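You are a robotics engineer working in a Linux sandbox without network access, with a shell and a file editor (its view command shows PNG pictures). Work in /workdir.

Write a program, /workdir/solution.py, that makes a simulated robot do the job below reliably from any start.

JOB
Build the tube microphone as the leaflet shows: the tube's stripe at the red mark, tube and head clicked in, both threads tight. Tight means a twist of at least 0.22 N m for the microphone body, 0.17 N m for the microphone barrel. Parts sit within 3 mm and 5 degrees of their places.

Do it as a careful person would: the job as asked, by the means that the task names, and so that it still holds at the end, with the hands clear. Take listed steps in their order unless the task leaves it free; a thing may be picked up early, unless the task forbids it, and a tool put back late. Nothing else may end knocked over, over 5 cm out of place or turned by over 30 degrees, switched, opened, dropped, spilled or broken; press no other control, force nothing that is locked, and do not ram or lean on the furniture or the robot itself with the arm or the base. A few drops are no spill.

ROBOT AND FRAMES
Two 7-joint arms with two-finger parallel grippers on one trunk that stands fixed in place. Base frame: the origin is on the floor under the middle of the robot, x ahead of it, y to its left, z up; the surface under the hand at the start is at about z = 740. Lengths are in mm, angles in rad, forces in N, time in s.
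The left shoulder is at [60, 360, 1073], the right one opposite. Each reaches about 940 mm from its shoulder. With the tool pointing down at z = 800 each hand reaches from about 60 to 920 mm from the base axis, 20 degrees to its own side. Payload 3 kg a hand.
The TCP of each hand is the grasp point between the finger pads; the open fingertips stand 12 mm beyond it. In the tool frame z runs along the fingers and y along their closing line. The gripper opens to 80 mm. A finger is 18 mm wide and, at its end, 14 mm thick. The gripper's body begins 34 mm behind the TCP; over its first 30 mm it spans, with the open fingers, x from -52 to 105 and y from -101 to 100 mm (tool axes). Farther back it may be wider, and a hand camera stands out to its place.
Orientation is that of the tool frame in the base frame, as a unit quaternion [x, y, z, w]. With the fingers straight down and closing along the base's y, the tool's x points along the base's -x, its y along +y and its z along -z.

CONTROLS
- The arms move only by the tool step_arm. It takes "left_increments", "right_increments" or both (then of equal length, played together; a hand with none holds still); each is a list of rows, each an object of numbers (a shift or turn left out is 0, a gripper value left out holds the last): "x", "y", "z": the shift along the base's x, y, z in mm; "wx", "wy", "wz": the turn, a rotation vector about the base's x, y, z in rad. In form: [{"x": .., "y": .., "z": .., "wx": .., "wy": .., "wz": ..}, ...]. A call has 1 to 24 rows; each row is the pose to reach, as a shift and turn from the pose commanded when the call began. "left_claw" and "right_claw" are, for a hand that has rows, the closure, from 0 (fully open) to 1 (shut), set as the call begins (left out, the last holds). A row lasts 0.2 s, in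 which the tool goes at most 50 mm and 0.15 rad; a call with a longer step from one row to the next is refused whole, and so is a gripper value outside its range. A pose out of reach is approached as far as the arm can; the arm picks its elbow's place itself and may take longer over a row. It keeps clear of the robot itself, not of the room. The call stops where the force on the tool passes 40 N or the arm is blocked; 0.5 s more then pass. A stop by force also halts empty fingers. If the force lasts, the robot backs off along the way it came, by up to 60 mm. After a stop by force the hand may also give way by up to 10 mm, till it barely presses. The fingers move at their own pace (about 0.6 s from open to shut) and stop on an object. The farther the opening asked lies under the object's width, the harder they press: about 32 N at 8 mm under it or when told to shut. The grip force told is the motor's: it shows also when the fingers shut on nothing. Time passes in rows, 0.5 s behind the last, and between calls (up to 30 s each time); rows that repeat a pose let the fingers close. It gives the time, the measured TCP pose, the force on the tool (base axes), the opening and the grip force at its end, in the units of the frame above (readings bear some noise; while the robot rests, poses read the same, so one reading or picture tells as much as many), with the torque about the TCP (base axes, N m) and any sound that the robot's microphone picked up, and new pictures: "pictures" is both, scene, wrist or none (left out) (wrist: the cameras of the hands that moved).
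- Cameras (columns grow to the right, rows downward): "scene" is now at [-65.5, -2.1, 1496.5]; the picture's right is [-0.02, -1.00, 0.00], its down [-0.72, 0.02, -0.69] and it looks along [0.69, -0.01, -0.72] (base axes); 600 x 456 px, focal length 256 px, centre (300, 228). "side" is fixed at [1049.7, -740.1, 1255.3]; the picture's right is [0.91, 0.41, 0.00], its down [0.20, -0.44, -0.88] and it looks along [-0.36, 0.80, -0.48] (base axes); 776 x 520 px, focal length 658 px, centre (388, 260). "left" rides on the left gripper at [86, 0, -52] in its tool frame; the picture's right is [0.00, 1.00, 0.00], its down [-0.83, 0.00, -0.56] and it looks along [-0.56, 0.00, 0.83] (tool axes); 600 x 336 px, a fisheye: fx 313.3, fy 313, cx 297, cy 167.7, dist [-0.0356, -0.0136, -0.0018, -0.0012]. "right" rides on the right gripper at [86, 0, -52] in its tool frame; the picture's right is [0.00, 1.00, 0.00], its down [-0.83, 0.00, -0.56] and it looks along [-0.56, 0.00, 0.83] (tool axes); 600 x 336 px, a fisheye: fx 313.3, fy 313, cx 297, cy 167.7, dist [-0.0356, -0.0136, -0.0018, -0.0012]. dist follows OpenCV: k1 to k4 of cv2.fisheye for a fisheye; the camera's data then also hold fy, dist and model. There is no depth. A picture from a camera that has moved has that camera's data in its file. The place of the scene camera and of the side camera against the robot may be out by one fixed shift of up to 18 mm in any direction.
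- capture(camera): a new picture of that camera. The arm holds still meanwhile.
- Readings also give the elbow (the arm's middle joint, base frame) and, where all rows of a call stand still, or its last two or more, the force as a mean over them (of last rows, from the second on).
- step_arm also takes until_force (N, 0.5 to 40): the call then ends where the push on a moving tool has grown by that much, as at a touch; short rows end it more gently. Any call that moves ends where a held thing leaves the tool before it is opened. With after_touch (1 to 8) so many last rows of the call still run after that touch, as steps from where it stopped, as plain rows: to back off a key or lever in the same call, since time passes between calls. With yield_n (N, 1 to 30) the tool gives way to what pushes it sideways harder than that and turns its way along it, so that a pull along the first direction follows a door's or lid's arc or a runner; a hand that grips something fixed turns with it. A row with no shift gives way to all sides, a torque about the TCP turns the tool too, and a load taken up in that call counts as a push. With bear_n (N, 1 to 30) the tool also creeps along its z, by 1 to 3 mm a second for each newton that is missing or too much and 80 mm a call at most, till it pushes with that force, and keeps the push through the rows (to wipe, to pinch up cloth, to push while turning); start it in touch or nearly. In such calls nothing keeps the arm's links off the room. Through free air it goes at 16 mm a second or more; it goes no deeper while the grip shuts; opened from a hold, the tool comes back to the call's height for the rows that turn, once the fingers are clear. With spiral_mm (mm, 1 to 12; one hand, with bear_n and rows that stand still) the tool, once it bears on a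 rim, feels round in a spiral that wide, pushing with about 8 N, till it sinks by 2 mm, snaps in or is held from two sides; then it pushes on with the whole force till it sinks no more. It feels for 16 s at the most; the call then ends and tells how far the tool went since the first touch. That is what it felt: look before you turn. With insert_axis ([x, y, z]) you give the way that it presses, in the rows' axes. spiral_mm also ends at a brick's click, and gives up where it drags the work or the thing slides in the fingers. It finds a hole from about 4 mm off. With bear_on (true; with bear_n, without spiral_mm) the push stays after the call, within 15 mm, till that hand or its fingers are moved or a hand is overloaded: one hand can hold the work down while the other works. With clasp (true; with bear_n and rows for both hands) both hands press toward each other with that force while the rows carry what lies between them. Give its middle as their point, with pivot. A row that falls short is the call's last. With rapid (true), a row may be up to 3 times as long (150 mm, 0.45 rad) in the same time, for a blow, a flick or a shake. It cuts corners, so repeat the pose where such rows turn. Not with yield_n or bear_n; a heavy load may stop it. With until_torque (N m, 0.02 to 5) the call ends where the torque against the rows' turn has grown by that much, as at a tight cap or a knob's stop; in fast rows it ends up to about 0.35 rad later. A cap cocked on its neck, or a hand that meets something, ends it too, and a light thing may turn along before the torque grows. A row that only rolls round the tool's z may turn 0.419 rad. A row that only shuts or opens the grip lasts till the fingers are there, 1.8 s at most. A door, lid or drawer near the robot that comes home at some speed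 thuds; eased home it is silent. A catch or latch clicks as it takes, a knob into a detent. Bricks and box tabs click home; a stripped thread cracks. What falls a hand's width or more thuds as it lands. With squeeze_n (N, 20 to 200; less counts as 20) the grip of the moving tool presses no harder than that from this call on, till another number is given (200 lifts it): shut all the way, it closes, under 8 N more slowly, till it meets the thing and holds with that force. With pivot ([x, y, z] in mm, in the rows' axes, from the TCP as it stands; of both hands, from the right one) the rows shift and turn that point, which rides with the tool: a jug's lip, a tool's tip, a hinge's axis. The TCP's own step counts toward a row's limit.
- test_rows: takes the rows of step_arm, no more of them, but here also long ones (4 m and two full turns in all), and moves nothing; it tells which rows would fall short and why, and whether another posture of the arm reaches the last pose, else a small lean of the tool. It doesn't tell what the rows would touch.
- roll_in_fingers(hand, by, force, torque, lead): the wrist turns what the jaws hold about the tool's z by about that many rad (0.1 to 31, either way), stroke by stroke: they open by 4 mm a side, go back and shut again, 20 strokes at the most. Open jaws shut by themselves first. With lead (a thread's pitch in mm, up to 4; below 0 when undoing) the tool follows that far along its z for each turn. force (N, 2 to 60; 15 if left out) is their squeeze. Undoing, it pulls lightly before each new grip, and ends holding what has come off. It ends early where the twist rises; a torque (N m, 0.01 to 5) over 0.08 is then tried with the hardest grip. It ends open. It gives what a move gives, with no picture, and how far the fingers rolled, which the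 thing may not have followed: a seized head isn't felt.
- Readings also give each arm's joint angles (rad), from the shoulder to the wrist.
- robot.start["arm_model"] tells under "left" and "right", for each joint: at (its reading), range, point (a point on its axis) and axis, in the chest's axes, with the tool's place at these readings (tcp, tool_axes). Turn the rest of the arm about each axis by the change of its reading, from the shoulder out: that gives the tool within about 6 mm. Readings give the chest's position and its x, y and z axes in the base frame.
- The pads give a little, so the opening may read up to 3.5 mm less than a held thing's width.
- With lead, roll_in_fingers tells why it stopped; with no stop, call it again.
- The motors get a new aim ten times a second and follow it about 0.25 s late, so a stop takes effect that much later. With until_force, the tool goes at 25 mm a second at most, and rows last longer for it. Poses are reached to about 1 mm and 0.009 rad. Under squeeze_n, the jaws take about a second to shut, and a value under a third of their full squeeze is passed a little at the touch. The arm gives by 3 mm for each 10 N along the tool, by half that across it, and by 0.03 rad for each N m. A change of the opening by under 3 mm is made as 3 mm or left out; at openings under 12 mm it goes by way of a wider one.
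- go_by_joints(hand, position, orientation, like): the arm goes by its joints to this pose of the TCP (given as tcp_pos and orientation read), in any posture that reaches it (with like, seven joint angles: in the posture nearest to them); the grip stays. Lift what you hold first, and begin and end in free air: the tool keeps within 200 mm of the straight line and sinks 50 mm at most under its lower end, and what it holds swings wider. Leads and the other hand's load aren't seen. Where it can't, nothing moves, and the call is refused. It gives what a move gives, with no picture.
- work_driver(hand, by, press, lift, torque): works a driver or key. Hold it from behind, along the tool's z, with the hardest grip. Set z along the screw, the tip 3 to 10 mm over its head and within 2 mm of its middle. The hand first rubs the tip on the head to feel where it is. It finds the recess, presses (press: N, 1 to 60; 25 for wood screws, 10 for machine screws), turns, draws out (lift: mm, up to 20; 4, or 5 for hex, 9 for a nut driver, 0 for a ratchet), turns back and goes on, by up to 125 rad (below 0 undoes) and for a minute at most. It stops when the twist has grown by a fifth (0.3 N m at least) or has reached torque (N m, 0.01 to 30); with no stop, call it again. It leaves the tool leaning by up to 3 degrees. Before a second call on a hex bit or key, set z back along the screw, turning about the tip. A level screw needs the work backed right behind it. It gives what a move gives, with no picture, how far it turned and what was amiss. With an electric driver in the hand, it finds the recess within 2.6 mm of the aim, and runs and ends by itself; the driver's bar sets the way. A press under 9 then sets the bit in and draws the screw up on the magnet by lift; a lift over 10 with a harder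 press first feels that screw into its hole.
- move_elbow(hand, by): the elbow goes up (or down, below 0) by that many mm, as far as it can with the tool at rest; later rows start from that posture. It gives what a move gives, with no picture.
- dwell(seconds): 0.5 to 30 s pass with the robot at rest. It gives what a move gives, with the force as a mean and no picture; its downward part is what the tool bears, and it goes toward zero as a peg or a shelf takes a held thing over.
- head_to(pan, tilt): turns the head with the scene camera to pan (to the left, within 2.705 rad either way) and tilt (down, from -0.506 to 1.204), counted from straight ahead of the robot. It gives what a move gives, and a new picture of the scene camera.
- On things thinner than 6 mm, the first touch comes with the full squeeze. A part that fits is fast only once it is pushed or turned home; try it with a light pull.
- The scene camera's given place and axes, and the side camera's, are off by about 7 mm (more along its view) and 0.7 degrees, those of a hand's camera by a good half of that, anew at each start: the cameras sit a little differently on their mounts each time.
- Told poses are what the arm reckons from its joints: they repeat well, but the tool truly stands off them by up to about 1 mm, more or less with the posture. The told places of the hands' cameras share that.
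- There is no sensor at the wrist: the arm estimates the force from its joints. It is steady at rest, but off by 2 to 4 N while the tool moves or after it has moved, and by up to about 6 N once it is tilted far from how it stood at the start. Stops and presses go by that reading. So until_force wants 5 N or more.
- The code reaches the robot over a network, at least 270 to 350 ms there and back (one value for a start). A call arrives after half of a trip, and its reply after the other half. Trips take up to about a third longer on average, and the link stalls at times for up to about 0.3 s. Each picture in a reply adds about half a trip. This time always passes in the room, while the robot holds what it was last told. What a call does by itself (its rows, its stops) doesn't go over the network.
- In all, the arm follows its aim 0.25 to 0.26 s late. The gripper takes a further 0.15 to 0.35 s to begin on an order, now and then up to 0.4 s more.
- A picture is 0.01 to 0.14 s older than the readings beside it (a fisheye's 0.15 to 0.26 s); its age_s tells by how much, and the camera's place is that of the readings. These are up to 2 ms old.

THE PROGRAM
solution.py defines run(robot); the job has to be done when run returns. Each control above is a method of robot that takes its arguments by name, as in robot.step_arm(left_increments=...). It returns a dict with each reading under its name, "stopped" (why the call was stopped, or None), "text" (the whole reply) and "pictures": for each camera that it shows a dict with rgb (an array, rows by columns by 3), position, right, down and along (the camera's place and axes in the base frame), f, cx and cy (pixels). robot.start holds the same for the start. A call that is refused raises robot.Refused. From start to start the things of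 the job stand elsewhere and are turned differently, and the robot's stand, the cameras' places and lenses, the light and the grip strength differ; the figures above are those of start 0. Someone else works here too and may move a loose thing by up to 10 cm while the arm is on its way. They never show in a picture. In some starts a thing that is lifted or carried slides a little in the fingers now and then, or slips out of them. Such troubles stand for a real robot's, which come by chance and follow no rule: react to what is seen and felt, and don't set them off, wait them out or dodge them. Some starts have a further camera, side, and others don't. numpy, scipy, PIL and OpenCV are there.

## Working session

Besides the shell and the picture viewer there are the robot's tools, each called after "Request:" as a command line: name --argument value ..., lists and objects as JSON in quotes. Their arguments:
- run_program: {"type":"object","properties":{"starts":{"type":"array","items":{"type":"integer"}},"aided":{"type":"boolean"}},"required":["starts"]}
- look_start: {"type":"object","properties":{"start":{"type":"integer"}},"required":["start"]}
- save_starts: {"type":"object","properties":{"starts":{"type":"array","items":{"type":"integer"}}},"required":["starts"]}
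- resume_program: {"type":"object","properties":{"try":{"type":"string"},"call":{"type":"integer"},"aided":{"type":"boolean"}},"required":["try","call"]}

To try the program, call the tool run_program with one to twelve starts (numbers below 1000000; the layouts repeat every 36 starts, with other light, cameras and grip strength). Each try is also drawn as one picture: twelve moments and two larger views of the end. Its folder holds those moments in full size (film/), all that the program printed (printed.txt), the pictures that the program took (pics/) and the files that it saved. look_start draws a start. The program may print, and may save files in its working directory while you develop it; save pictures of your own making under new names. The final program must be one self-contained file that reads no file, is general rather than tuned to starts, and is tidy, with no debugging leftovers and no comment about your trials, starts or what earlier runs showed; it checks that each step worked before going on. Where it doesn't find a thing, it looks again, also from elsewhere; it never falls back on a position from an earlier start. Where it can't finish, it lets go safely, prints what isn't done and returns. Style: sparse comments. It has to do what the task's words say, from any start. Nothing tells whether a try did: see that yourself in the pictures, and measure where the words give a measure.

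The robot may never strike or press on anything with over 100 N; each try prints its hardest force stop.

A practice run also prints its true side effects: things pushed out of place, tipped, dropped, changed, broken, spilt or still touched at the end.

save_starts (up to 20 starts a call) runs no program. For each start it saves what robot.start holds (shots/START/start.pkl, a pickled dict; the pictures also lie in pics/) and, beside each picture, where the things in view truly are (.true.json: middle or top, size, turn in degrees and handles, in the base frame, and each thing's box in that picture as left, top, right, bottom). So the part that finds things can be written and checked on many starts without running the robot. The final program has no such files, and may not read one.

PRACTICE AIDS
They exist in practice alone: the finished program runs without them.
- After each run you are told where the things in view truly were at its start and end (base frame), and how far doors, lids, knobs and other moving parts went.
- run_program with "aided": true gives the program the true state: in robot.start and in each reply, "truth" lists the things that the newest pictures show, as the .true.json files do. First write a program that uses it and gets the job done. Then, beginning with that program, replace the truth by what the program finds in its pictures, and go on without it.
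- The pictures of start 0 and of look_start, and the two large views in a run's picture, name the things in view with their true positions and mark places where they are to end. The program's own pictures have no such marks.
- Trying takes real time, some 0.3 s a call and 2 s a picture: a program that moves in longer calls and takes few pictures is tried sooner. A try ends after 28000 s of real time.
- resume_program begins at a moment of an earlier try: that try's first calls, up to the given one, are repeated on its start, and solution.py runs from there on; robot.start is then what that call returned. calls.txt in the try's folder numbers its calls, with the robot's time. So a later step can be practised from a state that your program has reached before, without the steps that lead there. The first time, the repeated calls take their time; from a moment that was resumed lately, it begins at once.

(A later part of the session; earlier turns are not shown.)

```bash
cd /workdir/dev; ls -la; wc -l *.py; cat build.sh resume.sh lg.sh
```

```text
total 172
drwxr-xr-x 2 agent agent  4096 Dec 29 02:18 .
drwxr-xr-x 8 agent agent  4096 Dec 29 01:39 ..
-rw-r--r-- 1 agent agent  1537 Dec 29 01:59 a_head.py
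-rw-r--r-- 1 agent agent  5637 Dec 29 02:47 b_solids.py
-rw-r--r-- 1 agent agent  1977 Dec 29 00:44 base0.py
-rwxr-xr-x 1 agent agent   242 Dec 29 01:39 build.sh
-rw-r--r-- 1 agent agent  8319 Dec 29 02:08 c_fit.py
-rw-r--r-- 1 agent agent  3721 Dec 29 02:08 d_parts.py
-rw-r--r-- 1 agent agent  4228 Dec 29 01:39 dv.py
-rw-r--r-- 1 agent agent  8839 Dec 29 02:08 e_find.py
-rw-r--r-- 1 agent agent  5810 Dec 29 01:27 f_arm.py
-rw-r--r-- 1 agent agent 10110 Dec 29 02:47 g_rig.py
-rw-r--r-- 1 agent agent  5571 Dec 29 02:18 h_scout.py
-rw-r--r-- 1 agent agent  1912 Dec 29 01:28 headings.pkl
-rw-r--r-- 1 agent agent 11808 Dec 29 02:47 i_hands.py
-rw-r--r-- 1 agent agent  6380 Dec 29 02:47 j_build.py
-rw-r--r-- 1 agent agent  1264 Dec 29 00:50 kin0.py
-rwxr-xr-x 1 agent agent   406 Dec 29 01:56 lg.sh
-rw-r--r-- 1 agent agent   776 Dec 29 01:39 main_a.py
-rw-r--r-- 1 agent agent   957 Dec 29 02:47 main_b.py
-rw-r--r-- 1 agent agent  2558 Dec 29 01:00 main_close.py
-rw-r--r-- 1 agent agent   858 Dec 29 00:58 main_survey.py
-rw-r--r-- 1 agent agent   660 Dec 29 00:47 mont.py
-rw-r--r-- 1 agent agent  1793 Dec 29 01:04 mounts.pkl
-rw-r--r-- 1 agent agent  1399 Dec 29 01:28 off.py
-rwxr-xr-x 1 agent agent   130 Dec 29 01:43 resume.sh
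-rw-r--r-- 1 agent agent  1646 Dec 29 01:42 sv.py
-rw-r--r-- 1 agent agent   278 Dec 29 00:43 truth.py
-rw-r--r-- 1 agent agent  4861 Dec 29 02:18 z_debug.py
   78 a_head.py
  162 b_solids.py
   41 base0.py
  175 c_fit.py
   62 d_parts.py
   75 dv.py
  162 e_find.py
  118 f_arm.py
  203 g_rig.py
  125 h_scout.py
  220 i_hands.py
  127 j_build.py
   24 kin0.py
   18 main_a.py
   19 main_b.py
   44 main_close.py
   17 main_survey.py
   15 mont.py
   26 off.py
   30 sv.py
    8 truth.py
   78 z_debug.py
 1827 total
#!/bin/bash
# usage: build.sh main.py   (with debug layer);  build.sh  (final)
cd /workdir
if [ -n "$1" ]; then cat dev/[a-y]_*.py dev/z_debug.py "$@" > solution.py; else cat dev/[a-y]_*.py > solution.py; fi
python3 -m py_compile solution.py
#!/bin/bash
# usage: resume.sh main.py checkpoint.pkl
cd /workdir; dev/build.sh $1; echo "BLOB='$(base64 -w0 $2)'" >> solution.py
#!/bin/bash
# lg.sh run [from] [to] : short log
d=$(ls -d /workdir/runs/*$1 | tail -1)
awk -F'[][]' -v a=${2:-0} -v b=${3:-99999} '$2>=a && $2<=b' $d/log.txt | grep -v "go_by_joints.*[0-9] *$" | grep -v "step_arm.*{} ->.*[0-9] *$" | grep -v "capture" | sed -E 's/ M \[[^]]*\]//; s/\[0\. 0\. 0\. 0\. 0\. 0\.\] //; s/the force on the tool changed by as much as was asked/felt/; s/ +/ /g' | cut -c1-${W:-330}
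```

```bash
cd /workdir/dev; cat a_head.py b_solids.py c_fit.py
```

```text
"""Builds the tube microphone. Lengths are in mm, angles in rad, poses are 4x4 matrices."""
from collections import namedtuple
from functools import cached_property

import cv2
import numpy as np
from scipy.spatial.transform import Rotation

TABLE = 740.0
HANDS = ("left", "right")
OTHER = {"left": "right", "right": "left"}
X, Y, Z = np.eye(3)


class Trouble(Exception):
    """A step did not work."""


# ---------------------------------------------------------------- geometry

def unit(v):
    return v / np.linalg.norm(v, axis=-1, keepdims=True)


def turn(vector):
    return Rotation.from_rotvec(np.array(vector, float)).as_matrix()


def rotvec(matrix):
    return Rotation.from_matrix(matrix).as_rotvec()


def pose(place=(0, 0, 0), axes=np.eye(3)):
    T = np.eye(4)
    T[:3, :3], T[:3, 3] = axes, place
    return T


def shift(x=0.0, y=0.0, z=0.0):
    return pose((x, y, z))


def spin(axis, angle):
    return pose(axes=turn(axis * angle))


def inv(T):
    return np.linalg.inv(T)


def put(T, points):
    return np.asarray(points, float) @ T[:3, :3].T + T[:3, 3]


def moved(T, by):
    return shift(*by) @ T


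def bearing(v):
    return np.arctan2(v[1], v[0])


def wrap(angle):
    return (angle + np.pi) % (2 * np.pi) - np.pi


def between(a, b):
    return np.arccos(np.clip(np.dot(unit(a), unit(b)), -1, 1))


def gap(A, B):
    return np.linalg.norm(A[:3, 3] - B[:3, 3])


def line(a, b, step):
    count = max(2, int(np.ceil(np.linalg.norm(np.subtract(b, a)) / step)) + 1)
    return np.linspace(a, b, count)


# ---------------------------------------------------------------- solids
# Each gives its distance to points, and its outline from an eye as points with tangents.

def join(pieces):
    pieces = list(pieces) or [(np.zeros((0, 3)), np.zeros((0, 3)))]
    return tuple(np.concatenate(column) for column in zip(*pieces))


def circle(radius, height, step):
    a = np.linspace(0, 2 * np.pi, max(8, int(2 * np.pi * radius / step)), endpoint=False)
    c, s = np.cos(a), np.sin(a)
    return np.c_[radius * c, radius * s, np.full(len(a), height)], np.c_[-s, c, 0 * a]


def stroke(a, b, step):
    ends = line(a, b, step)
    points = (ends[1:] + ends[:-1]) / 2
    return points, np.tile(unit(ends[-1] - ends[0]), (len(points), 1))


class Cone:
    def __init__(self, low, high, radius, top=None, bore=0.0, rims=(0, 1), clear=False):
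        self.low, self.high, self.bore, self.rims, self.clear = low, high, bore, rims, clear
        self.radii = (radius, radius if top is None else top)

    def distance(self, p):
        r, z = np.hypot(p[..., 0], p[..., 1]), p[..., 2]
        side = r - np.interp(z, (self.low, self.high), self.radii)
        if self.bore:
            side = np.maximum(side, self.bore - r)
        ends = np.maximum(self.low - z, z - self.high)
        return np.minimum(np.maximum(side, ends), 0) + np.hypot(np.maximum(side, 0), np.maximum(ends, 0))

    def outline(self, eye, step):
        heights = (self.low, self.high)
        pieces = [circle(r, heights[i], step) for i in self.rims for r in (self.radii[i], self.bore) if r]
        slope = (self.radii[1] - self.radii[0]) / (self.high - self.low)
        cosine = (self.radii[0] + slope * (eye[2] - self.low)) / max(np.hypot(*eye[:2]), 1e-6)
        if abs(cosine) < 1:
            for a in bearing(eye) + np.arccos(cosine) * np.array([-1, 1]):
                ends = [(r * np.cos(a), r * np.sin(a), z) for r, z in zip(self.radii, heights)]
                pieces.append(stroke(*ends, step))
        return join(pieces)


class Ball:
    clear = False

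    def __init__(self, height, radius):
        self.centre, self.radius = Z * height, radius

    def distance(self, p):
        return np.linalg.norm(p - self.centre, axis=-1) - self.radius

    def outline(self, eye, step):
        ray = eye - self.centre
        back = self.radius ** 2 / np.linalg.norm(ray)
        across = unit(np.cross(ray, (0.31, 0.77, 0.56)))
        axes = np.c_[across, np.cross(unit(ray), across), unit(ray)]
        points, tangents = circle(np.sqrt(max(self.radius ** 2 - back ** 2, 1)), back, step)
        return points @ axes.T + self.centre, tangents @ axes.T


class Dome(Ball):
    def outline(self, eye, step):
        points, tangents = super().outline(eye, step)
        upper = points[:, 2] > self.centre[2]
        return points[upper], tangents[upper]


class Box:
    clear = False

    def __init__(self, xs, ys, zs):
        self.ends = np.array([xs, ys, zs], float)

    def distance(self, p):
        out = np.maximum(self.ends[:, 0] - p, p - self.ends[:, 1])
        return np.minimum(out.max(-1), 0) + np.linalg.norm(np.maximum(out, 0), axis=-1)

    def outline(self, eye, step):
        corner = lambda k: [self.ends[i, k >> i & 1] for i in range(3)]
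        return join(stroke(corner(k), corner(k | 1 << i), step)
                    for k in range(8) for i in range(3) if not k >> i & 1)


class Placed:
    """A solid at a pose."""

    def __init__(self, T, solid):
        self.T, self.back, self.solid, self.clear = T, inv(T), solid, solid.clear

    def distance(self, p):
        return self.solid.distance(put(self.back, p))

    def outline(self, eye, step):
        points, tangents = self.solid.outline(put(self.back, eye), step)
        return put(self.T, points), tangents @ self.T[:3, :3].T


class Plain(Placed):
    """A solid at a pose that shows no edges to rely on."""

    def outline(self, eye, step):
        return join([])


class Drawing:
    """Lines and circles on a face."""
    clear = True

    def __init__(self, lines=(), circles=()):
        self.lines, self.circles = lines, circles

    def distance(self, p):
        return np.full(p.shape[:-1], np.inf)

    def outline(self, eye, step):
        pieces = [stroke(a, b, step) for corners in self.lines for a, b in zip(corners, corners[1:])]
        for x, y, z, radius in self.circles:
            points, tangents = circle(radius, z, step)
            pieces.append((points + (x, y, 0), tangents))
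        return join(pieces)


class Group:
    clear = False

    def __init__(self, *solids):
        self.solids = solids

    def distance(self, p):
        return np.min([s.distance(p) for s in self.solids], axis=0)

    def hides(self, p):
        return sum((s.distance(p) < -0.15 for s in self.solids if not s.clear), np.zeros(p.shape[:-1], bool))

    def outline(self, eye, step):
        return join(s.outline(eye, step) for s in self.solids)


def painted(colour, solid):
    solid.colour = colour
    return solid


def rectangle(xs, ys, z):
    return [(xs[i], ys[j], z) for i, j in ((0, 0), (1, 0), (1, 1), (0, 1), (0, 0))]


def seen(points, eye, things):
    """Which points no thing, given as (pose, shape), hides from the eye."""
    rays = eye - points
    reach = np.r_[np.geomspace(0.4, 8, 9), np.arange(11, 60, 3.5), np.arange(60, 260, 7)]
    reach = np.minimum(reach, np.linalg.norm(rays, axis=1, keepdims=True) - 20)
    probes = points[:, None] + unit(rays)[:, None] * reach[..., None]
    free = np.ones(len(points), bool)
    for T, shape in things:
        free[free] = ~shape.hides(put(inv(T), probes[free])).any(1)
    return free


# ---------------------------------------------------------------- pictures

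class View:
    """A picture with its camera. `mount` corrects the camera's told pose."""

    def __init__(self, picture, mount=np.eye(4)):
        self.picture, self.mount = picture, mount
        u, _, vt = np.linalg.svd(np.c_[picture["right"], picture["down"], picture["along"]])
        self.told = pose(picture["position"], u @ vt)
        self.size = picture["rgb"].shape[1::-1]
        self.logs = cv2.GaussianBlur(np.log(picture["rgb"].astype(np.float32) + 12), (0, 0), 0.7)
        self.blockers = []

    @property
    def T(self):
        return self.told @ self.mount

    @property
    def eye(self):
        return self.T[:3, 3]

    @cached_property
    def edges(self):
        """Strength of the edges across eight directions."""
        du, dv = (cv2.Sobel(cv2.GaussianBlur(self.logs, (0, 0), 0.7), -1, *order) / 8 for order in ((1, 0), (0, 1)))
        across = [contrast(du * np.float32(np.cos(a)) + dv * np.float32(np.sin(a))) for a in np.arange(8) * np.pi / 8]
        return np.array([cv2.GaussianBlur(np.sqrt(np.clip(c, 0.01, 0.12)), (0, 0), 0.9) for c in across])

    def pixels(self, c):
        p = self.picture
        r = np.hypot(c[..., 0], c[..., 1]) + 1e-9
        a = np.minimum(np.arctan2(r, c[..., 2]), 1.4)
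        k = p.get("dist", ())
        scale = (np.tan(a) if p.get("model") != "fisheye" else
                 a * (1 + a ** 2 * np.polyval(k[::-1], a ** 2))) / r
        return np.stack([p["f"] * scale * c[..., 0] + p["cx"],
                         p.get("fy", p["f"]) * scale * c[..., 1] + p["cy"]], -1)

    def project(self, points):
        return self.pixels(put(inv(self.T), points))

    def within(self, uv, margin=3):
        centre = np.array(self.size) / 2
        return (abs(uv - centre) < centre - margin).all(-1) & (np.linalg.norm(uv - centre, axis=-1) < 310 - margin)


def sample(image, uv):
    shape = uv.shape[:-1]
    flat = uv.reshape(-1, 2).astype(np.float32)
    grid = np.resize(flat, (len(flat) // 1024 + 1, 1024, 2))
    values = cv2.remap(image, grid, None, cv2.INTER_LINEAR)
    return values.reshape(grid.size // 2, -1)[:len(flat)].reshape(shape + image.shape[2:])


def contrast(change):
    """Strength of a step in log colour, with hue weighted over brightness."""
    grey = change.mean(-1, keepdims=True)
    return np.sqrt(grey[..., 0] ** 2 + 3 * ((change - grey) ** 2).sum(-1))


def visible_outline(view, shape, T, others=()):
    """Points of the shape's outline in its own frame, and their normals in the picture."""
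    step = max(1.2, 3.5 * gap(view.T, T) / view.picture["f"])
    points, tangents = shape.outline(put(inv(T), view.eye), step)
    world = put(T, points)
    uv = view.project(world)
    along = view.project(put(T, points + 0.1 * tangents)) - uv
    keep = view.within(uv, 6)
    keep[keep] = seen(world[keep], view.eye, [(T, shape), *others, *view.blockers])
    return points[keep], unit(along[keep] + 1e-12) @ [[0, 1], [-1, 0]]


def nearest_edges(view, uv, normals, reach):
    """Pixels of the best edge along each normal, with weights."""
    offsets = np.arange(-reach - 1, reach + 1.01, 0.5)
    across = uv[:, None] + normals[:, None] * offsets[:, None]
    sideways = (normals @ [[0, -1], [1, 0]])[:, None]
    profile = sum(sample(view.logs, across + k * sideways) for k in (-1.5, 0, 1.5)) / 3
    strength = contrast(profile[:, 2:] - profile[:, :-2])
    left, mid, right = strength[:, :-2], strength[:, 1:-1], strength[:, 2:]
    offsets = offsets[2:-2]
    merit = np.sqrt(mid) * (mid >= left) * (mid > right) * np.exp(-(offsets / reach) ** 2)
    pick = np.arange(len(uv)), merit.argmax(1)
    bend = np.minimum(left[pick] + right[pick] - 2 * mid[pick], -1e-6)
    offset = offsets[pick[1]] + np.clip((left[pick] - right[pick]) / bend / 4, -0.25, 0.25)
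    weight = np.clip((mid[pick] - 0.02) / 0.06, 0, 1) * (merit[pick] > 0)
    return uv + normals * offset[:, None], weight


def nudge(d):
    return pose(d[:3], turn(d[3:]))


def edge_terms(view, shape, T, frame, reach, others):
    """Edge misfits, their weights, and their slopes by a nudge of the thing (in `frame`) and of the camera."""
    points, normals = visible_outline(view, shape, T, others)
    if len(points) == 0:
        return np.zeros(0), np.zeros(0), np.zeros((0, 6)), np.zeros((0, 6))
    world = put(T, points)
    c = put(inv(view.T), world)
    uv = view.pixels(c)
    found, weight = nearest_edges(view, uv, normals, reach)
    misfit = ((found - uv) * normals).sum(1)
    slope = np.stack([((view.pixels(c + 0.01 * e) - uv) * normals).sum(1) / 0.01 for e in (X, Y, Z)], 1)
    local = slope @ view.T[:3, :3].T @ frame[:3, :3]
    weight = weight / (1 + (misfit / (0.3 * reach)) ** 2) ** 2
    return misfit, weight, np.c_[local, np.cross(put(inv(frame), world), local)], -np.c_[slope, np.cross(c, slope)]


def lock_on(shape, T, views, spread, frame, others):
    """Of many nudges, drawn ever nearer to the best so far, the one that lays the outline most on edges."""
    outlines = []
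    for view in views:
        points, normals = visible_outline(view, shape, T, others)
        uv = view.project(put(T, points))
        slopes = np.stack([view.project(put(frame @ nudge(0.01 * step) @ inv(frame) @ T, points)) - uv
                           for step in np.diag(spread)]) / 0.01
        outlines.append((view, uv, slopes, np.round(bearing(normals.T) * 8 / np.pi).astype(int) % 8))
    count = max(sum(len(uv) for _, uv, *_ in outlines), 1)
    random, best = np.random.default_rng(0), np.zeros((1, 6))
    for scale, keep in ((0.9, 30), (0.3, 12), (0.15, 5), (0.07, 2), (0.03, 1)):
        trials = np.vstack([best, random.choice(best, 700) + random.normal(0, scale, (700, 6))])
        scores = -0.001 * (trials ** 2).sum(1)
        for view, uv, slopes, directions in outlines:
            u, v = np.clip(uv + np.tensordot(trials, slopes, 1) + 0.5, 0, np.subtract(view.size, 1)).astype(int).T
            scores += view.edges[directions[:, None], v, u].sum(0) / count
        best = trials[np.argsort(-scores)[:keep]]
    return best[0]


def fit(shape, T, views, freedom, frame=None, others=()):
    """Fits a pose to the edges. `freedom` gives the spread of three shifts and three turns in `frame`.

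    Returns the pose and the share of the outline that lies on edges.
    """
    spread, frame = np.array(freedom, float), shift(*T[:3, 3]) if frame is None else frame
    local, total = inv(frame) @ T, lock_on(shape, T, views, spread, frame, others)
    frame = frame @ nudge(total * spread)
    for reach in (4, 3, 2, 2):
        misfit, weight, slopes, _ = join(edge_terms(v, shape, frame @ local, frame, reach, others) for v in views)
        if len(misfit) < 12:
            return T, 0.0
        J = slopes * spread
        trust = weight / (0.7 * reach) ** 2
        d = np.linalg.solve(J.T * trust @ J + np.eye(6), J.T @ (trust * misfit) - total)
        total, frame = total + d, frame @ nudge(d * spread)
    return frame @ local, np.mean((abs(misfit) < 1) * (weight > 0.1))


def calibrate(sightings, reaches=(8, 8, 6, 4, 3, 2, 2, 2)):
    """Fits one camera's mount together with things given as [shape, pose, freedom, views]."""
    views = [v for *_, group in sightings for v in group]
    spread = np.concatenate([[4, 4, 4, 0.008, 0.008, 0.008]] + [s[2] for s in sightings])
    total = np.zeros(len(spread))
    for reach in reaches:
        H, g = np.eye(len(spread)), -total
        for k, (shape, T, _, group) in enumerate(sightings):
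            misfit, weight, own, camera = join(edge_terms(v, shape, T, shift(*T[:3, 3]), reach, ()) for v in group)
            J = np.zeros((len(misfit), len(spread)))
            J[:, :6], J[:, 6 * k + 6:6 * k + 12] = camera, own
            J *= spread
            trust = weight / (0.7 * reach) ** 2
            H, g = H + J.T * trust @ J, g + J.T @ (trust * misfit)
        d = np.linalg.solve(H, g)
        total = total + d
        steps = (d * spread).reshape(-1, 6)
        mount = views[0].mount @ nudge(steps[0])
        for view in views:
            view.mount = mount
        for sighting, step in zip(sightings, steps[1:]):
            frame = shift(*sighting[1][:3, 3])
            sighting[1] = frame @ nudge(step) @ inv(frame) @ sighting[1]
    return mount
```

```bash
cd /workdir/dev; cat d_parts.py e_find.py f_arm.py
```

```text
# ---------------------------------------------------------------- the parts
# Each has z along its axis as built.

STUD, SLOT = shift(-30, 0, 19), shift(52.3, 0, 38)
BOARD = shift(y=-96) @ spin(X, -np.pi / 6)
PIN_HOLES = [(8.75 * np.cos(a), 8.75 * np.sin(a), 48, 1.5) for a in (np.arange(8) + 0.5) * np.pi / 4]
SHAPES = {
    "foot": Group(painted("black", Box((-85, 85), (-55, 55), (0, 16))),
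                  painted("black", Plain(np.eye(4), Box((-80, 80), (-50, 50), (0, 19)))),
                  painted("steel", Placed(STUD, Cone(0, 25, 5, rims=(1,)))),
                  painted("steel", Placed(SLOT, Box((-9, 9), (-13, 13), (-19, 0)))),
                  Placed(SLOT, Drawing([rectangle((-3, 3), (-7.2, 7.2), 0)]))),
    "washer": Group(painted("black", Cone(0, 14, 21.5)), Drawing(circles=[(0, 0, 14, 5.5)])),
    "body": Group(Cone(0, 26, 26), painted("brass", Cone(26, 32, 22.5, rims=(0,))), painted("white", Cone(32, 48, 20)),
                  Drawing([rectangle((11.4, 20), (-1.4, 1.4), 48)], PIN_HOLES)),
    "tube": Group(Cone(-14, 0, 3.6, rims=(0,)), painted("brown", Cone(0, 16, 16.4)),
                  Cone(16, 44, 13.4, rims=(), clear=True), painted("steel", Plain(np.eye(4), Cone(16, 46, 10))),
                  Plain(np.eye(4), Ball(44, 14)), Dome(46, 10.9)),
    "ring": Group(painted("red", Cone(0, 12, 19.5, bore=13.5))),
    "barrel": Group(Cone(0, 4, 26.2, bore=22.5), painted("white", Cone(4, 82, 26.2, rims=(1,))),
                    Cone(82, 86, 26.2, rims=(1,)), painted("white", Cone(86, 94.5, 26.2, 23.5, rims=())),
                    Cone(94.5, 99, 23.5, 13, rims=()), Cone(99, 104, 12.1), Drawing(circles=[(0, 0, 104, 6.3)])),
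    "head": Group(painted("steel", Ball(0, 24.6)), Cone(-5.2, 5.2, 25), painted("steel", Cone(-36.4, -21, 11.6)),
                  painted("brass", Cone(-46.4, -36.4, 5.9, rims=(0,)))),
    "shield": Group(painted("black", Placed(shift(z=180) @ spin(Y, np.pi / 2),
                                            Group(Cone(-5.2, 5.2, 39.7, bore=35), Cone(-1, 1, 35, rims=())))),
                    painted("black", Box((-6, 6), (-6, 6), (92, 125))), Cone(20, 140, 3.2, rims=()),
                    painted("steel", Box((-9, 9), (-9, 9), (18, 20))), Box((-2, 2), (-6, 6), (0, 18))),
    "rack": Group(painted("wood", Box((-85, 85), (-25, 25), (0, 20))),
                  painted("steel", Box((-71, -53), (-9, 9), (20, 22))),
                  Drawing(circles=[(0, 0, 20, 6), (62, 0, 20, 9.5)])),
    "leaflet": Group(painted("white", Placed(BOARD, Box((-210, 210), (0, 4), (0, 304)))),
                     Plain(shift(y=97) @ spin(X, 0.155), Box((-210, 210), (-8, 0), (0, 266)))),
}
EXTENT = {"foot": 105, "washer": 26, "body": 56, "tube": 62, "ring": 24, "barrel": 110, "head": 52, "shield": 225,
          "rack": 92, "leaflet": 340}
ROUND = ("washer", "body", "tube", "ring", "barrel", "head")
MIDDLE = {"tube": 8, "barrel": 48, "body": 24}
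SLACK = {"leaflet": 10, "shield": 12}


def lying(height, degrees):
    return shift(z=height) @ spin(Y, np.radians(degrees))


UPRIGHT = np.eye(4)
RESTS = {"leaflet": [UPRIGHT], "rack": [UPRIGHT], "foot": [UPRIGHT], "ring": [UPRIGHT], "barrel": [lying(26, 90), UPRIGHT],
         "body": [UPRIGHT, lying(26, 90)], "tube": [lying(18, 96)], "head": [lying(25, tilt) for tilt in (66, 90, 125, 160)],
         "washer": [UPRIGHT], "shield": [lying(6, 90)]}


def bulk(name):
    """Small balls that line a part."""
    span = np.arange(-220, 221, 10)
    points = np.stack(np.meshgrid(span, span, span + 5), -1).reshape(-1, 3)
    points = points[abs(SHAPES[name].distance(points) + 3) < 5]
    return np.c_[points, np.full(len(points), 5)]


BULK = {name: bulk(name) for name in (*ROUND, "foot", "shield")}


# ---------------------------------------------------------------- finding things by their colours

# Middle and spread of brightness, redness and blueness, as logarithms against the lit mat.
COLOURS = {
    "mat": ((-0.2, 0.0, 0.02), (0.6, 0.07, 0.08)),
    "black": ((-0.7, 0.22, 0.06), (0.45, 0.08, 0.09)),
    "steel": ((-0.1, 0.2, 0.14), (0.75, 0.11, 0.12)),
    "white": ((0.35, 0.24, 0.2), (0.45, 0.09, 0.13)),
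    "brass": ((-0.2, 0.33, -0.25), (0.6, 0.14, 0.2)),
    "brown": ((-0.5, 0.47, -0.02), (0.5, 0.15, 0.1)),
    "red": ((-0.4, 1.0, -0.02), (0.7, 0.33, 0.2)),
    "wood": ((0.1, 0.38, -0.07), (0.45, 0.09, 0.09)),
}
TONES = np.array([[1 / 3, 1, 0.073], [1 / 3, -1, -0.927], [1 / 3, 0, 1.073]], np.float32)
CELL = 4.0


def mat_colour(views):
    logs = np.concatenate([view.logs.reshape(-1, 3) for view in views])
    green = logs @ (-1, 2, -1)
    return np.median(logs[green > np.percentile(green, 70)], axis=0)


def likeness(view, colour):
    middle, spread = np.array(COLOURS[colour], np.float32)
    misfit = ((((view.logs - view.cast) @ TONES - middle) / spread) ** 2).sum(-1)
    return 1 / (1 + (misfit / 2.2) ** 2)


def light_at(view, place):
    """The mat's colour in the light around this place."""
    tones = (sample(view.logs, view.project(circle(45, TABLE, 2)[0] + (*place[:2], 0))) - view.cast) @ TONES
    green = np.linalg.norm(tones[:, 1:], axis=1) < 0.12
    return view.cast + (min(np.median(tones[green, 0]) + 0.2, 0) if green.sum() > 10 else 0)


def uncovered(view, things):
    """A picture that is 1 where neither the things nor the hand are seen."""
    mask = view.within(np.indices(view.size).T).astype(np.float32).copy()
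    for T, shape in [*things, *view.blockers]:
        for solid in shape.solids:
            points = put(inv(view.T) @ T, solid.outline(put(inv(T), view.eye), 6)[0])
            points = points[points[:, 2] > 5]
            if len(points) > 2:
                cv2.fillConvexPoly(mask, cv2.convexHull(view.pixels(points).round().astype(np.int32)), 0)
    return mask


def stencil(name, rest):
    """Points by colour on the top of a resting thing, and on the mat around it."""
    step = EXTENT[name] / 22
    span = np.arange(-26, 27) * step
    ys = span[span < -20] if name == "leaflet" else span  # the leaflet hides what is behind it
    grid = np.stack(np.meshgrid(span, ys, np.arange(rest[2, 3] + EXTENT[name], 0, -step / 2), indexing="ij"), -1)
    distances = np.array([solid.distance(put(inv(rest), grid)) for solid in SHAPES[name].solids])
    inside = distances.min(0) < step / 4
    covered = inside.any(2).astype(np.uint8)
    i, j = np.nonzero(covered)
    k = inside.argmax(2)[i, j]
    colours = np.array([getattr(solid, "colour", "") for solid in SHAPES[name].solids])[distances[:, i, j, k].argmin(0)]
    marks = {colour: grid[i, j, k][colours == colour] for colour in sorted(set(colours) - {""})}
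    away = cv2.distanceTransform(1 - covered, cv2.DIST_L2, 5) * step
    marks["mat"] = grid[:, :, -1][abs(away - 6 - step) <= step / 2]
    random = np.random.default_rng(0)
    return {colour: random.permutation(points)[:40] for colour, points in marks.items()}


class Search:
    """Looks for one thing in some views, leaving out what the others cover."""

    def __init__(self, name, views, others):
        self.name, self.views, self.others = name, views, others
        self.masks, self.pictures = [uncovered(view, others) for view in views], {}

    def presence(self, colour, points):
        if colour not in self.pictures:
            self.pictures[colour] = [np.dstack([likeness(view, colour) * mask, mask])
                                     for view, mask in zip(self.views, self.masks)]
        total = sum(sample(picture, view.project(points)) for view, picture in zip(self.views, self.pictures[colour]))
        return (total[..., 0] + (0.12 if colour == "mat" else 0.01)) / (total[..., 1] + 0.2)

    def match(self, T):
        """How well the colours agree with the thing resting at this pose."""
        base = shift(*T[:2, 3], TABLE)
        marks = {colour: put(base, points) for colour, points in stencil(self.name, inv(base) @ T).items()}
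        if len(self.views) == 1:
            marks = {colour: points[seen(points + 2 * Z, self.views[0].eye, [(T, SHAPES[self.name])])]
                     for colour, points in marks.items()}
        shares = [self.presence(colour, points).mean() for colour, points in marks.items() if len(points)]
        return np.prod(shares) ** (1 / len(shares))

    def guesses(self, rest, low, high):
        margin = int(1.25 * EXTENT[self.name] / CELL) + 1
        xs, ys = (np.arange(a - margin * CELL, b + margin * CELL, CELL) for a, b in zip(low, high))
        ground = np.stack(np.meshgrid(xs, ys, [TABLE], indexing="ij"), -1)[:, :, 0]
        nx, ny, storey = len(xs) - 2 * margin, len(ys) - 2 * margin, max(6, EXTENT[self.name] / 14)
        headings = np.linspace(0, 2 * np.pi, 1 if self.name in ROUND and rest[2, 2] > 0.99 else 48, endpoint=False)
        marks, scores = stencil(self.name, rest), np.ones((len(headings), nx, ny), np.float32)
        for colour, points in marks.items():
            levels = np.round(points[:, 2] / storey)
            layers = {level: self.presence(colour, ground + level * storey * Z) for level in set(levels)}
            for score, heading in zip(scores, headings):
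                cells = np.round(put(spin(Z, heading), points)[:, :2] / CELL).astype(int).clip(-margin, margin) + margin
                score *= sum(layers[level][i:i + nx, j:j + ny] for (i, j), level in zip(cells, levels)) / len(points)
        for _ in range(4):
            k, i, j = np.unravel_index(scores.argmax(), scores.shape)
            place = shift(xs[i + margin], ys[j + margin], TABLE)
            yield scores[k, i, j] ** (1 / len(marks)), place @ spin(Z, headings[k]) @ rest
            scores[abs(wrap(headings - headings[k])) < 0.7, max(i - 7, 0):i + 8, max(j - 7, 0):j + 8] = 0

    def pivot(self, T):
        return pose(put(T, MIDDLE.get(self.name, 0) * Z), turn(Z * bearing(T[:, 2])))

    def settle(self, T):
        """The pose near T that fits the edges, and its quality."""
        rise, tilt = (0.01, 1e-4) if T[2, 2] > 0.99 else (0.7, 0.25 if self.name == "head" else 0.01)
        T, share = fit(SHAPES[self.name], T, self.views, (4, 4, rise, 1e-4, tilt, 0.15), self.pivot(T), self.others)
        match = self.match(T)
        return T, np.sqrt(match * share * (share if len(self.views) == 1 else match))  # close up, edges tell more

    def best(self, low=(280, -680), high=(1020, 680)):
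        guesses = sorted((guess for rest in RESTS[self.name] for guess in self.guesses(rest, low, high)),
                         key=lambda guess: -guess[0])
        results = [self.settle(T) for score, T in guesses[:6] if score > 0.75 * guesses[0][0]]
        for count in (12, 2):
            T = max(results, key=lambda result: result[1])[0]
            swings = np.linspace(0, 2 * np.pi, count if T[2, 2] < 0.99 else 1, endpoint=False)
            results += [self.settle(self.pivot(T) @ spin(Z, swing) @ inv(self.pivot(T)) @ T) for swing in swings]
        return max(results, key=lambda result: result[1])


# ---------------------------------------------------------------- the cameras' mounts

def pads(opening):
    corners = np.array([(9, 2, 9), (9, 9.4, 9.1), (9, 9.5, -5.2), (-9, 8.9, -5.7), (-9, 0.5, -5.7), (-9, 0.5, 0.8)])
    corners[:, 1] += opening / 2
    return Group(Drawing([corners, corners * (1, -1, 1)]))


def rough_mount(views):
    """The shift of a hand's camera that lays the outline of the dark finger pads on the pictures."""
    points, tangents = pads(views[0].opening).outline(None, 1.5)
    shifts = np.stack(np.meshgrid(*[np.arange(-12, 12.1, 0.75)] * 3), -1).reshape(-1, 1, 3)
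    ahead, along = (views[0].pixels(put(inv(CAMERA), p)) for p in (points, points + 0.1 * tangents))
    inward = unit(along - ahead) @ [[0, 1], [-1, 0]] * np.sign(points[:, 1:2])
    uv = views[0].pixels(put(inv(CAMERA), points) - shifts)
    grey = np.mean([view.logs.mean(-1) for view in views], axis=0)
    steps = sample(grey, uv - 2 * inward) - sample(grey, uv + 2 * inward)
    return pose(shifts[np.clip(steps, -0.3, 0.6).mean(1).argmax(), 0])


def find_mount(views, things=()):
    """Sets the mount of a hand's camera from its open pads, and from upright things given as (pose, shape)."""
    bare = [View(view.picture, rough_mount(views) if not things else view.mount) for view in views[:2]]
    sightings = [[pads(view.opening), view.tool, [0.01] * 3 + [1e-4] * 3, [same]] for view, same in zip(views, bare)]
    sightings += [[shape, T, (5, 5, 0.01, 1e-4, 1e-4, 0.1), views] for T, shape in things]
    mount = calibrate(sightings, (5, 4, 3, 2, 2))
    for view in views:
        view.mount = mount
    return mount

# ---------------------------------------------------------------- the arms

LINKS = np.array([(0, 0, 0), (0, 0, 0), (0, 0, 316), (82.5, 0, 0), (-82.5, 0, 384), (0, 0, 0), (-88, 0, 107)])
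CAMERA = pose((86.3, 0, -51.3), turn(Y * -0.597) @ turn(Z * np.pi / 2))
DOWN = spin(Y, np.pi)
STRETCH = 0.55  # the elbow is straight a little under this angle

# Balls (link, x, y, z, radius) that cover the right arm with room to spare; the left one is its mirror image.
ARM_BALLS = np.array([
    (2, 0, 0, -150, 80), (2, 30, 0, -50, 85), (3, 0, 35, 0, 78), (3, 0, -35, 0, 78), (3, -82, 0, 85, 78),
    (4, 0, 0, -230, 74), (4, 0, 45, -170, 68), (4, 0, 80, -115, 55), (4, 0, 80, -60, 58), (4, 0, 75, 0, 68),
    (5, 0, 0, 0, 64), (5, -44, 0, 0, 60), (5, -88, 0, -45, 56), (5, -88, 0, 0, 56), (5, -88, 0, 45, 55),
    (6, 0, 0, -28, 54), (6, 0, 62, -26, 40), (6, 0, -62, -26, 40)])


def lattice(xs, ys, zs, radius):
    return np.array([(x, y, z, radius) for x in xs for y in ys for z in zs], float)


PALM_BALLS = np.vstack([
    lattice((-20, 0, 20), np.linspace(-94, 94, 11), (-42,), 9),
    lattice((-14, 14), np.linspace(-86, 86, 7), (-64, -88), 19),
    lattice((-47,), (-13, 13), (-41, -67), 6),
    lattice((80, 96), (-9, 9), (-52, -72), 10), lattice((55,), (0,), (-80,), 12)])
OUTER_BALLS = np.vstack([lattice((0,), np.linspace(-80, 80, 5), (-66,), 32), [(88, 0, -64, 24), (-32, 0, -56, 22)]])
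FINGER = np.vstack([lattice((-6, 6), (3, 11), (9, -3), 3), lattice((-4, 4), (14,), (-15,), 7),
                    lattice((-4, 4), (19,), (-27,), 8)])


def hand_balls(opening):
    finger = FINGER + (0, opening / 2, 0, 0)
    return np.vstack([PALM_BALLS, finger, finger * (1, -1, 1, 1)])


def hand_solid(opening):
    half = opening / 2
    fingers = [Box((-11, 11), sorted((s * (half - 1), s * (half + thick))), zs)
               for s in (-1, 1) for thick, zs in ((16, (-12, 14)), (28, (-36, -10)))]
    return Group(Box((-30, 30), (-102, 102), (-100, -34)), *fingers)


class Arm:
    """Kinematics, for many postures at once."""

    def __init__(self, name, start):
        model = start["arm_model"][name]
        self.name, self.side = name, 1 if name == "left" else -1
        self.shoulder = np.add(start["chest position"], model["point"][0])
        self.low, self.high = np.array(model["range"]).T
        self.low[3] = STRETCH
        self.axes = np.array([-self.side * Z, Y] * 3 + [-self.side * Z])

    def frames(self, Q):
        """The frames of the seven links and of the tool."""
        Q = np.reshape(Q, (-1, 7))
        steps = np.tile(np.eye(4), (len(Q), 8, 1, 1))
        steps[:, :7, :3, :3] = turn((Q[..., None] * self.axes).reshape(-1, 3)).reshape(-1, 7, 3, 3)
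        steps[:, :, :3, 3] = np.vstack([self.shoulder, LINKS[1:], 100 * Z])
        for k in range(1, 8):
            steps[:, k] = steps[:, k - 1] @ steps[:, k]
        return steps

    def tool(self, q):
        return self.frames(q)[0, 7]

    def solve(self, goals, Q, rounds):
        """Moves the postures to the goals by least joint motion, as the robot does. Also tells which got there."""
        Q = np.array(Q, float).reshape(-1, 7)
        goals = np.broadcast_to(goals, (len(Q), 4, 4))
        todo = np.arange(len(Q))
        for _ in range(rounds + 1):
            F = self.frames(Q[todo])
            tip = F[:, 7, :3, 3]
            error = np.c_[(goals[todo, :3, 3] - tip) / 300, rotvec(goals[todo, :3, :3] @ F[:, 7, :3, :3].mT)]
            off = np.linalg.norm(error, axis=1) > 1e-3
            todo, F, tip, error = todo[off], F[off], tip[off], error[off]
            if not len(todo):
                break
            axes = np.einsum("nkij,kj->nki", F[:, :7, :3, :3], self.axes)
            JT = np.concatenate([np.cross(axes, tip[:, None] - F[:, :7, :3, 3]) / 300, axes], 2)
            step = (JT @ np.linalg.solve(JT.mT @ JT + 3e-4 * np.eye(6), error[..., None]))[..., 0]
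            Q[todo] += step / np.maximum(1, abs(step).max(1, keepdims=True) / 0.5)
            Q[:, :6] = np.clip(Q[:, :6], self.low[:6], self.high[:6])
        reached = np.ones(len(Q), bool)
        reached[todo] = False
        return Q, reached

    def postures(self, goals):
        """Postures with the elbow up, out and in that reach the goals, and the goal that each reaches."""
        swings = np.array([0.0, 0.6, 1.1, -0.5])
        offset = goals[:, :3, 3] - 207 * goals[:, :3, 2] - self.shoulder
        near = np.flatnonzero(np.linalg.norm(offset, axis=1) < 810)
        index, swing = np.repeat(near, len(swings)), np.tile(swings, len(near))
        if not len(index):
            return np.zeros((0, 7)), index
        Q = np.tile([0, 0.4, 0, 2.0, 0, 0.9, 0], (len(index), 1))
        Q[:, 0] = -self.side * bearing(offset[index].T) - 0.75 * swing
        Q[:, 1:6] += np.c_[0.6 * swing ** 2, swing, 0 * swing, -swing, 0.3 * swing ** 2]
        twist = self.frames(Q)[:, 7, :3, :3].mT @ goals[index, :3, :3]
        Q[:, 6] = -self.side * np.arctan2(twist[:, 1, 0] - twist[:, 0, 1], twist[:, 0, 0] + twist[:, 1, 1])
        Q, reached = self.solve(goals[index], Q, 20)
        middle = (self.low[6] + self.high[6]) / 2
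        Q[:, 6] = middle + wrap(Q[:, 6] - middle)
        return Q[reached], index[reached]

    def ease(self, Q):
        return np.minimum(Q - self.low, self.high - Q).min(-1)

    def balls(self, Q, in_hand):
        """Centres and radii of the arm's balls, followed by the ones given in the tool frame."""
        F = self.frames(Q)
        link = F[:, ARM_BALLS[:, 0].astype(int)]
        local = ARM_BALLS[:, 1:4] * (1, -self.side, 1)
        arm = np.einsum("nkij,kj->nki", link[..., :3, :3], local) + link[..., :3, 3]
        hand = in_hand[:, :3] @ F[:, 7, :3, :3].mT + F[:, 7, None, :3, 3]
        return np.concatenate([arm, hand], 1), np.r_[ARM_BALLS[:, 4], in_hand[:, 3]]
```

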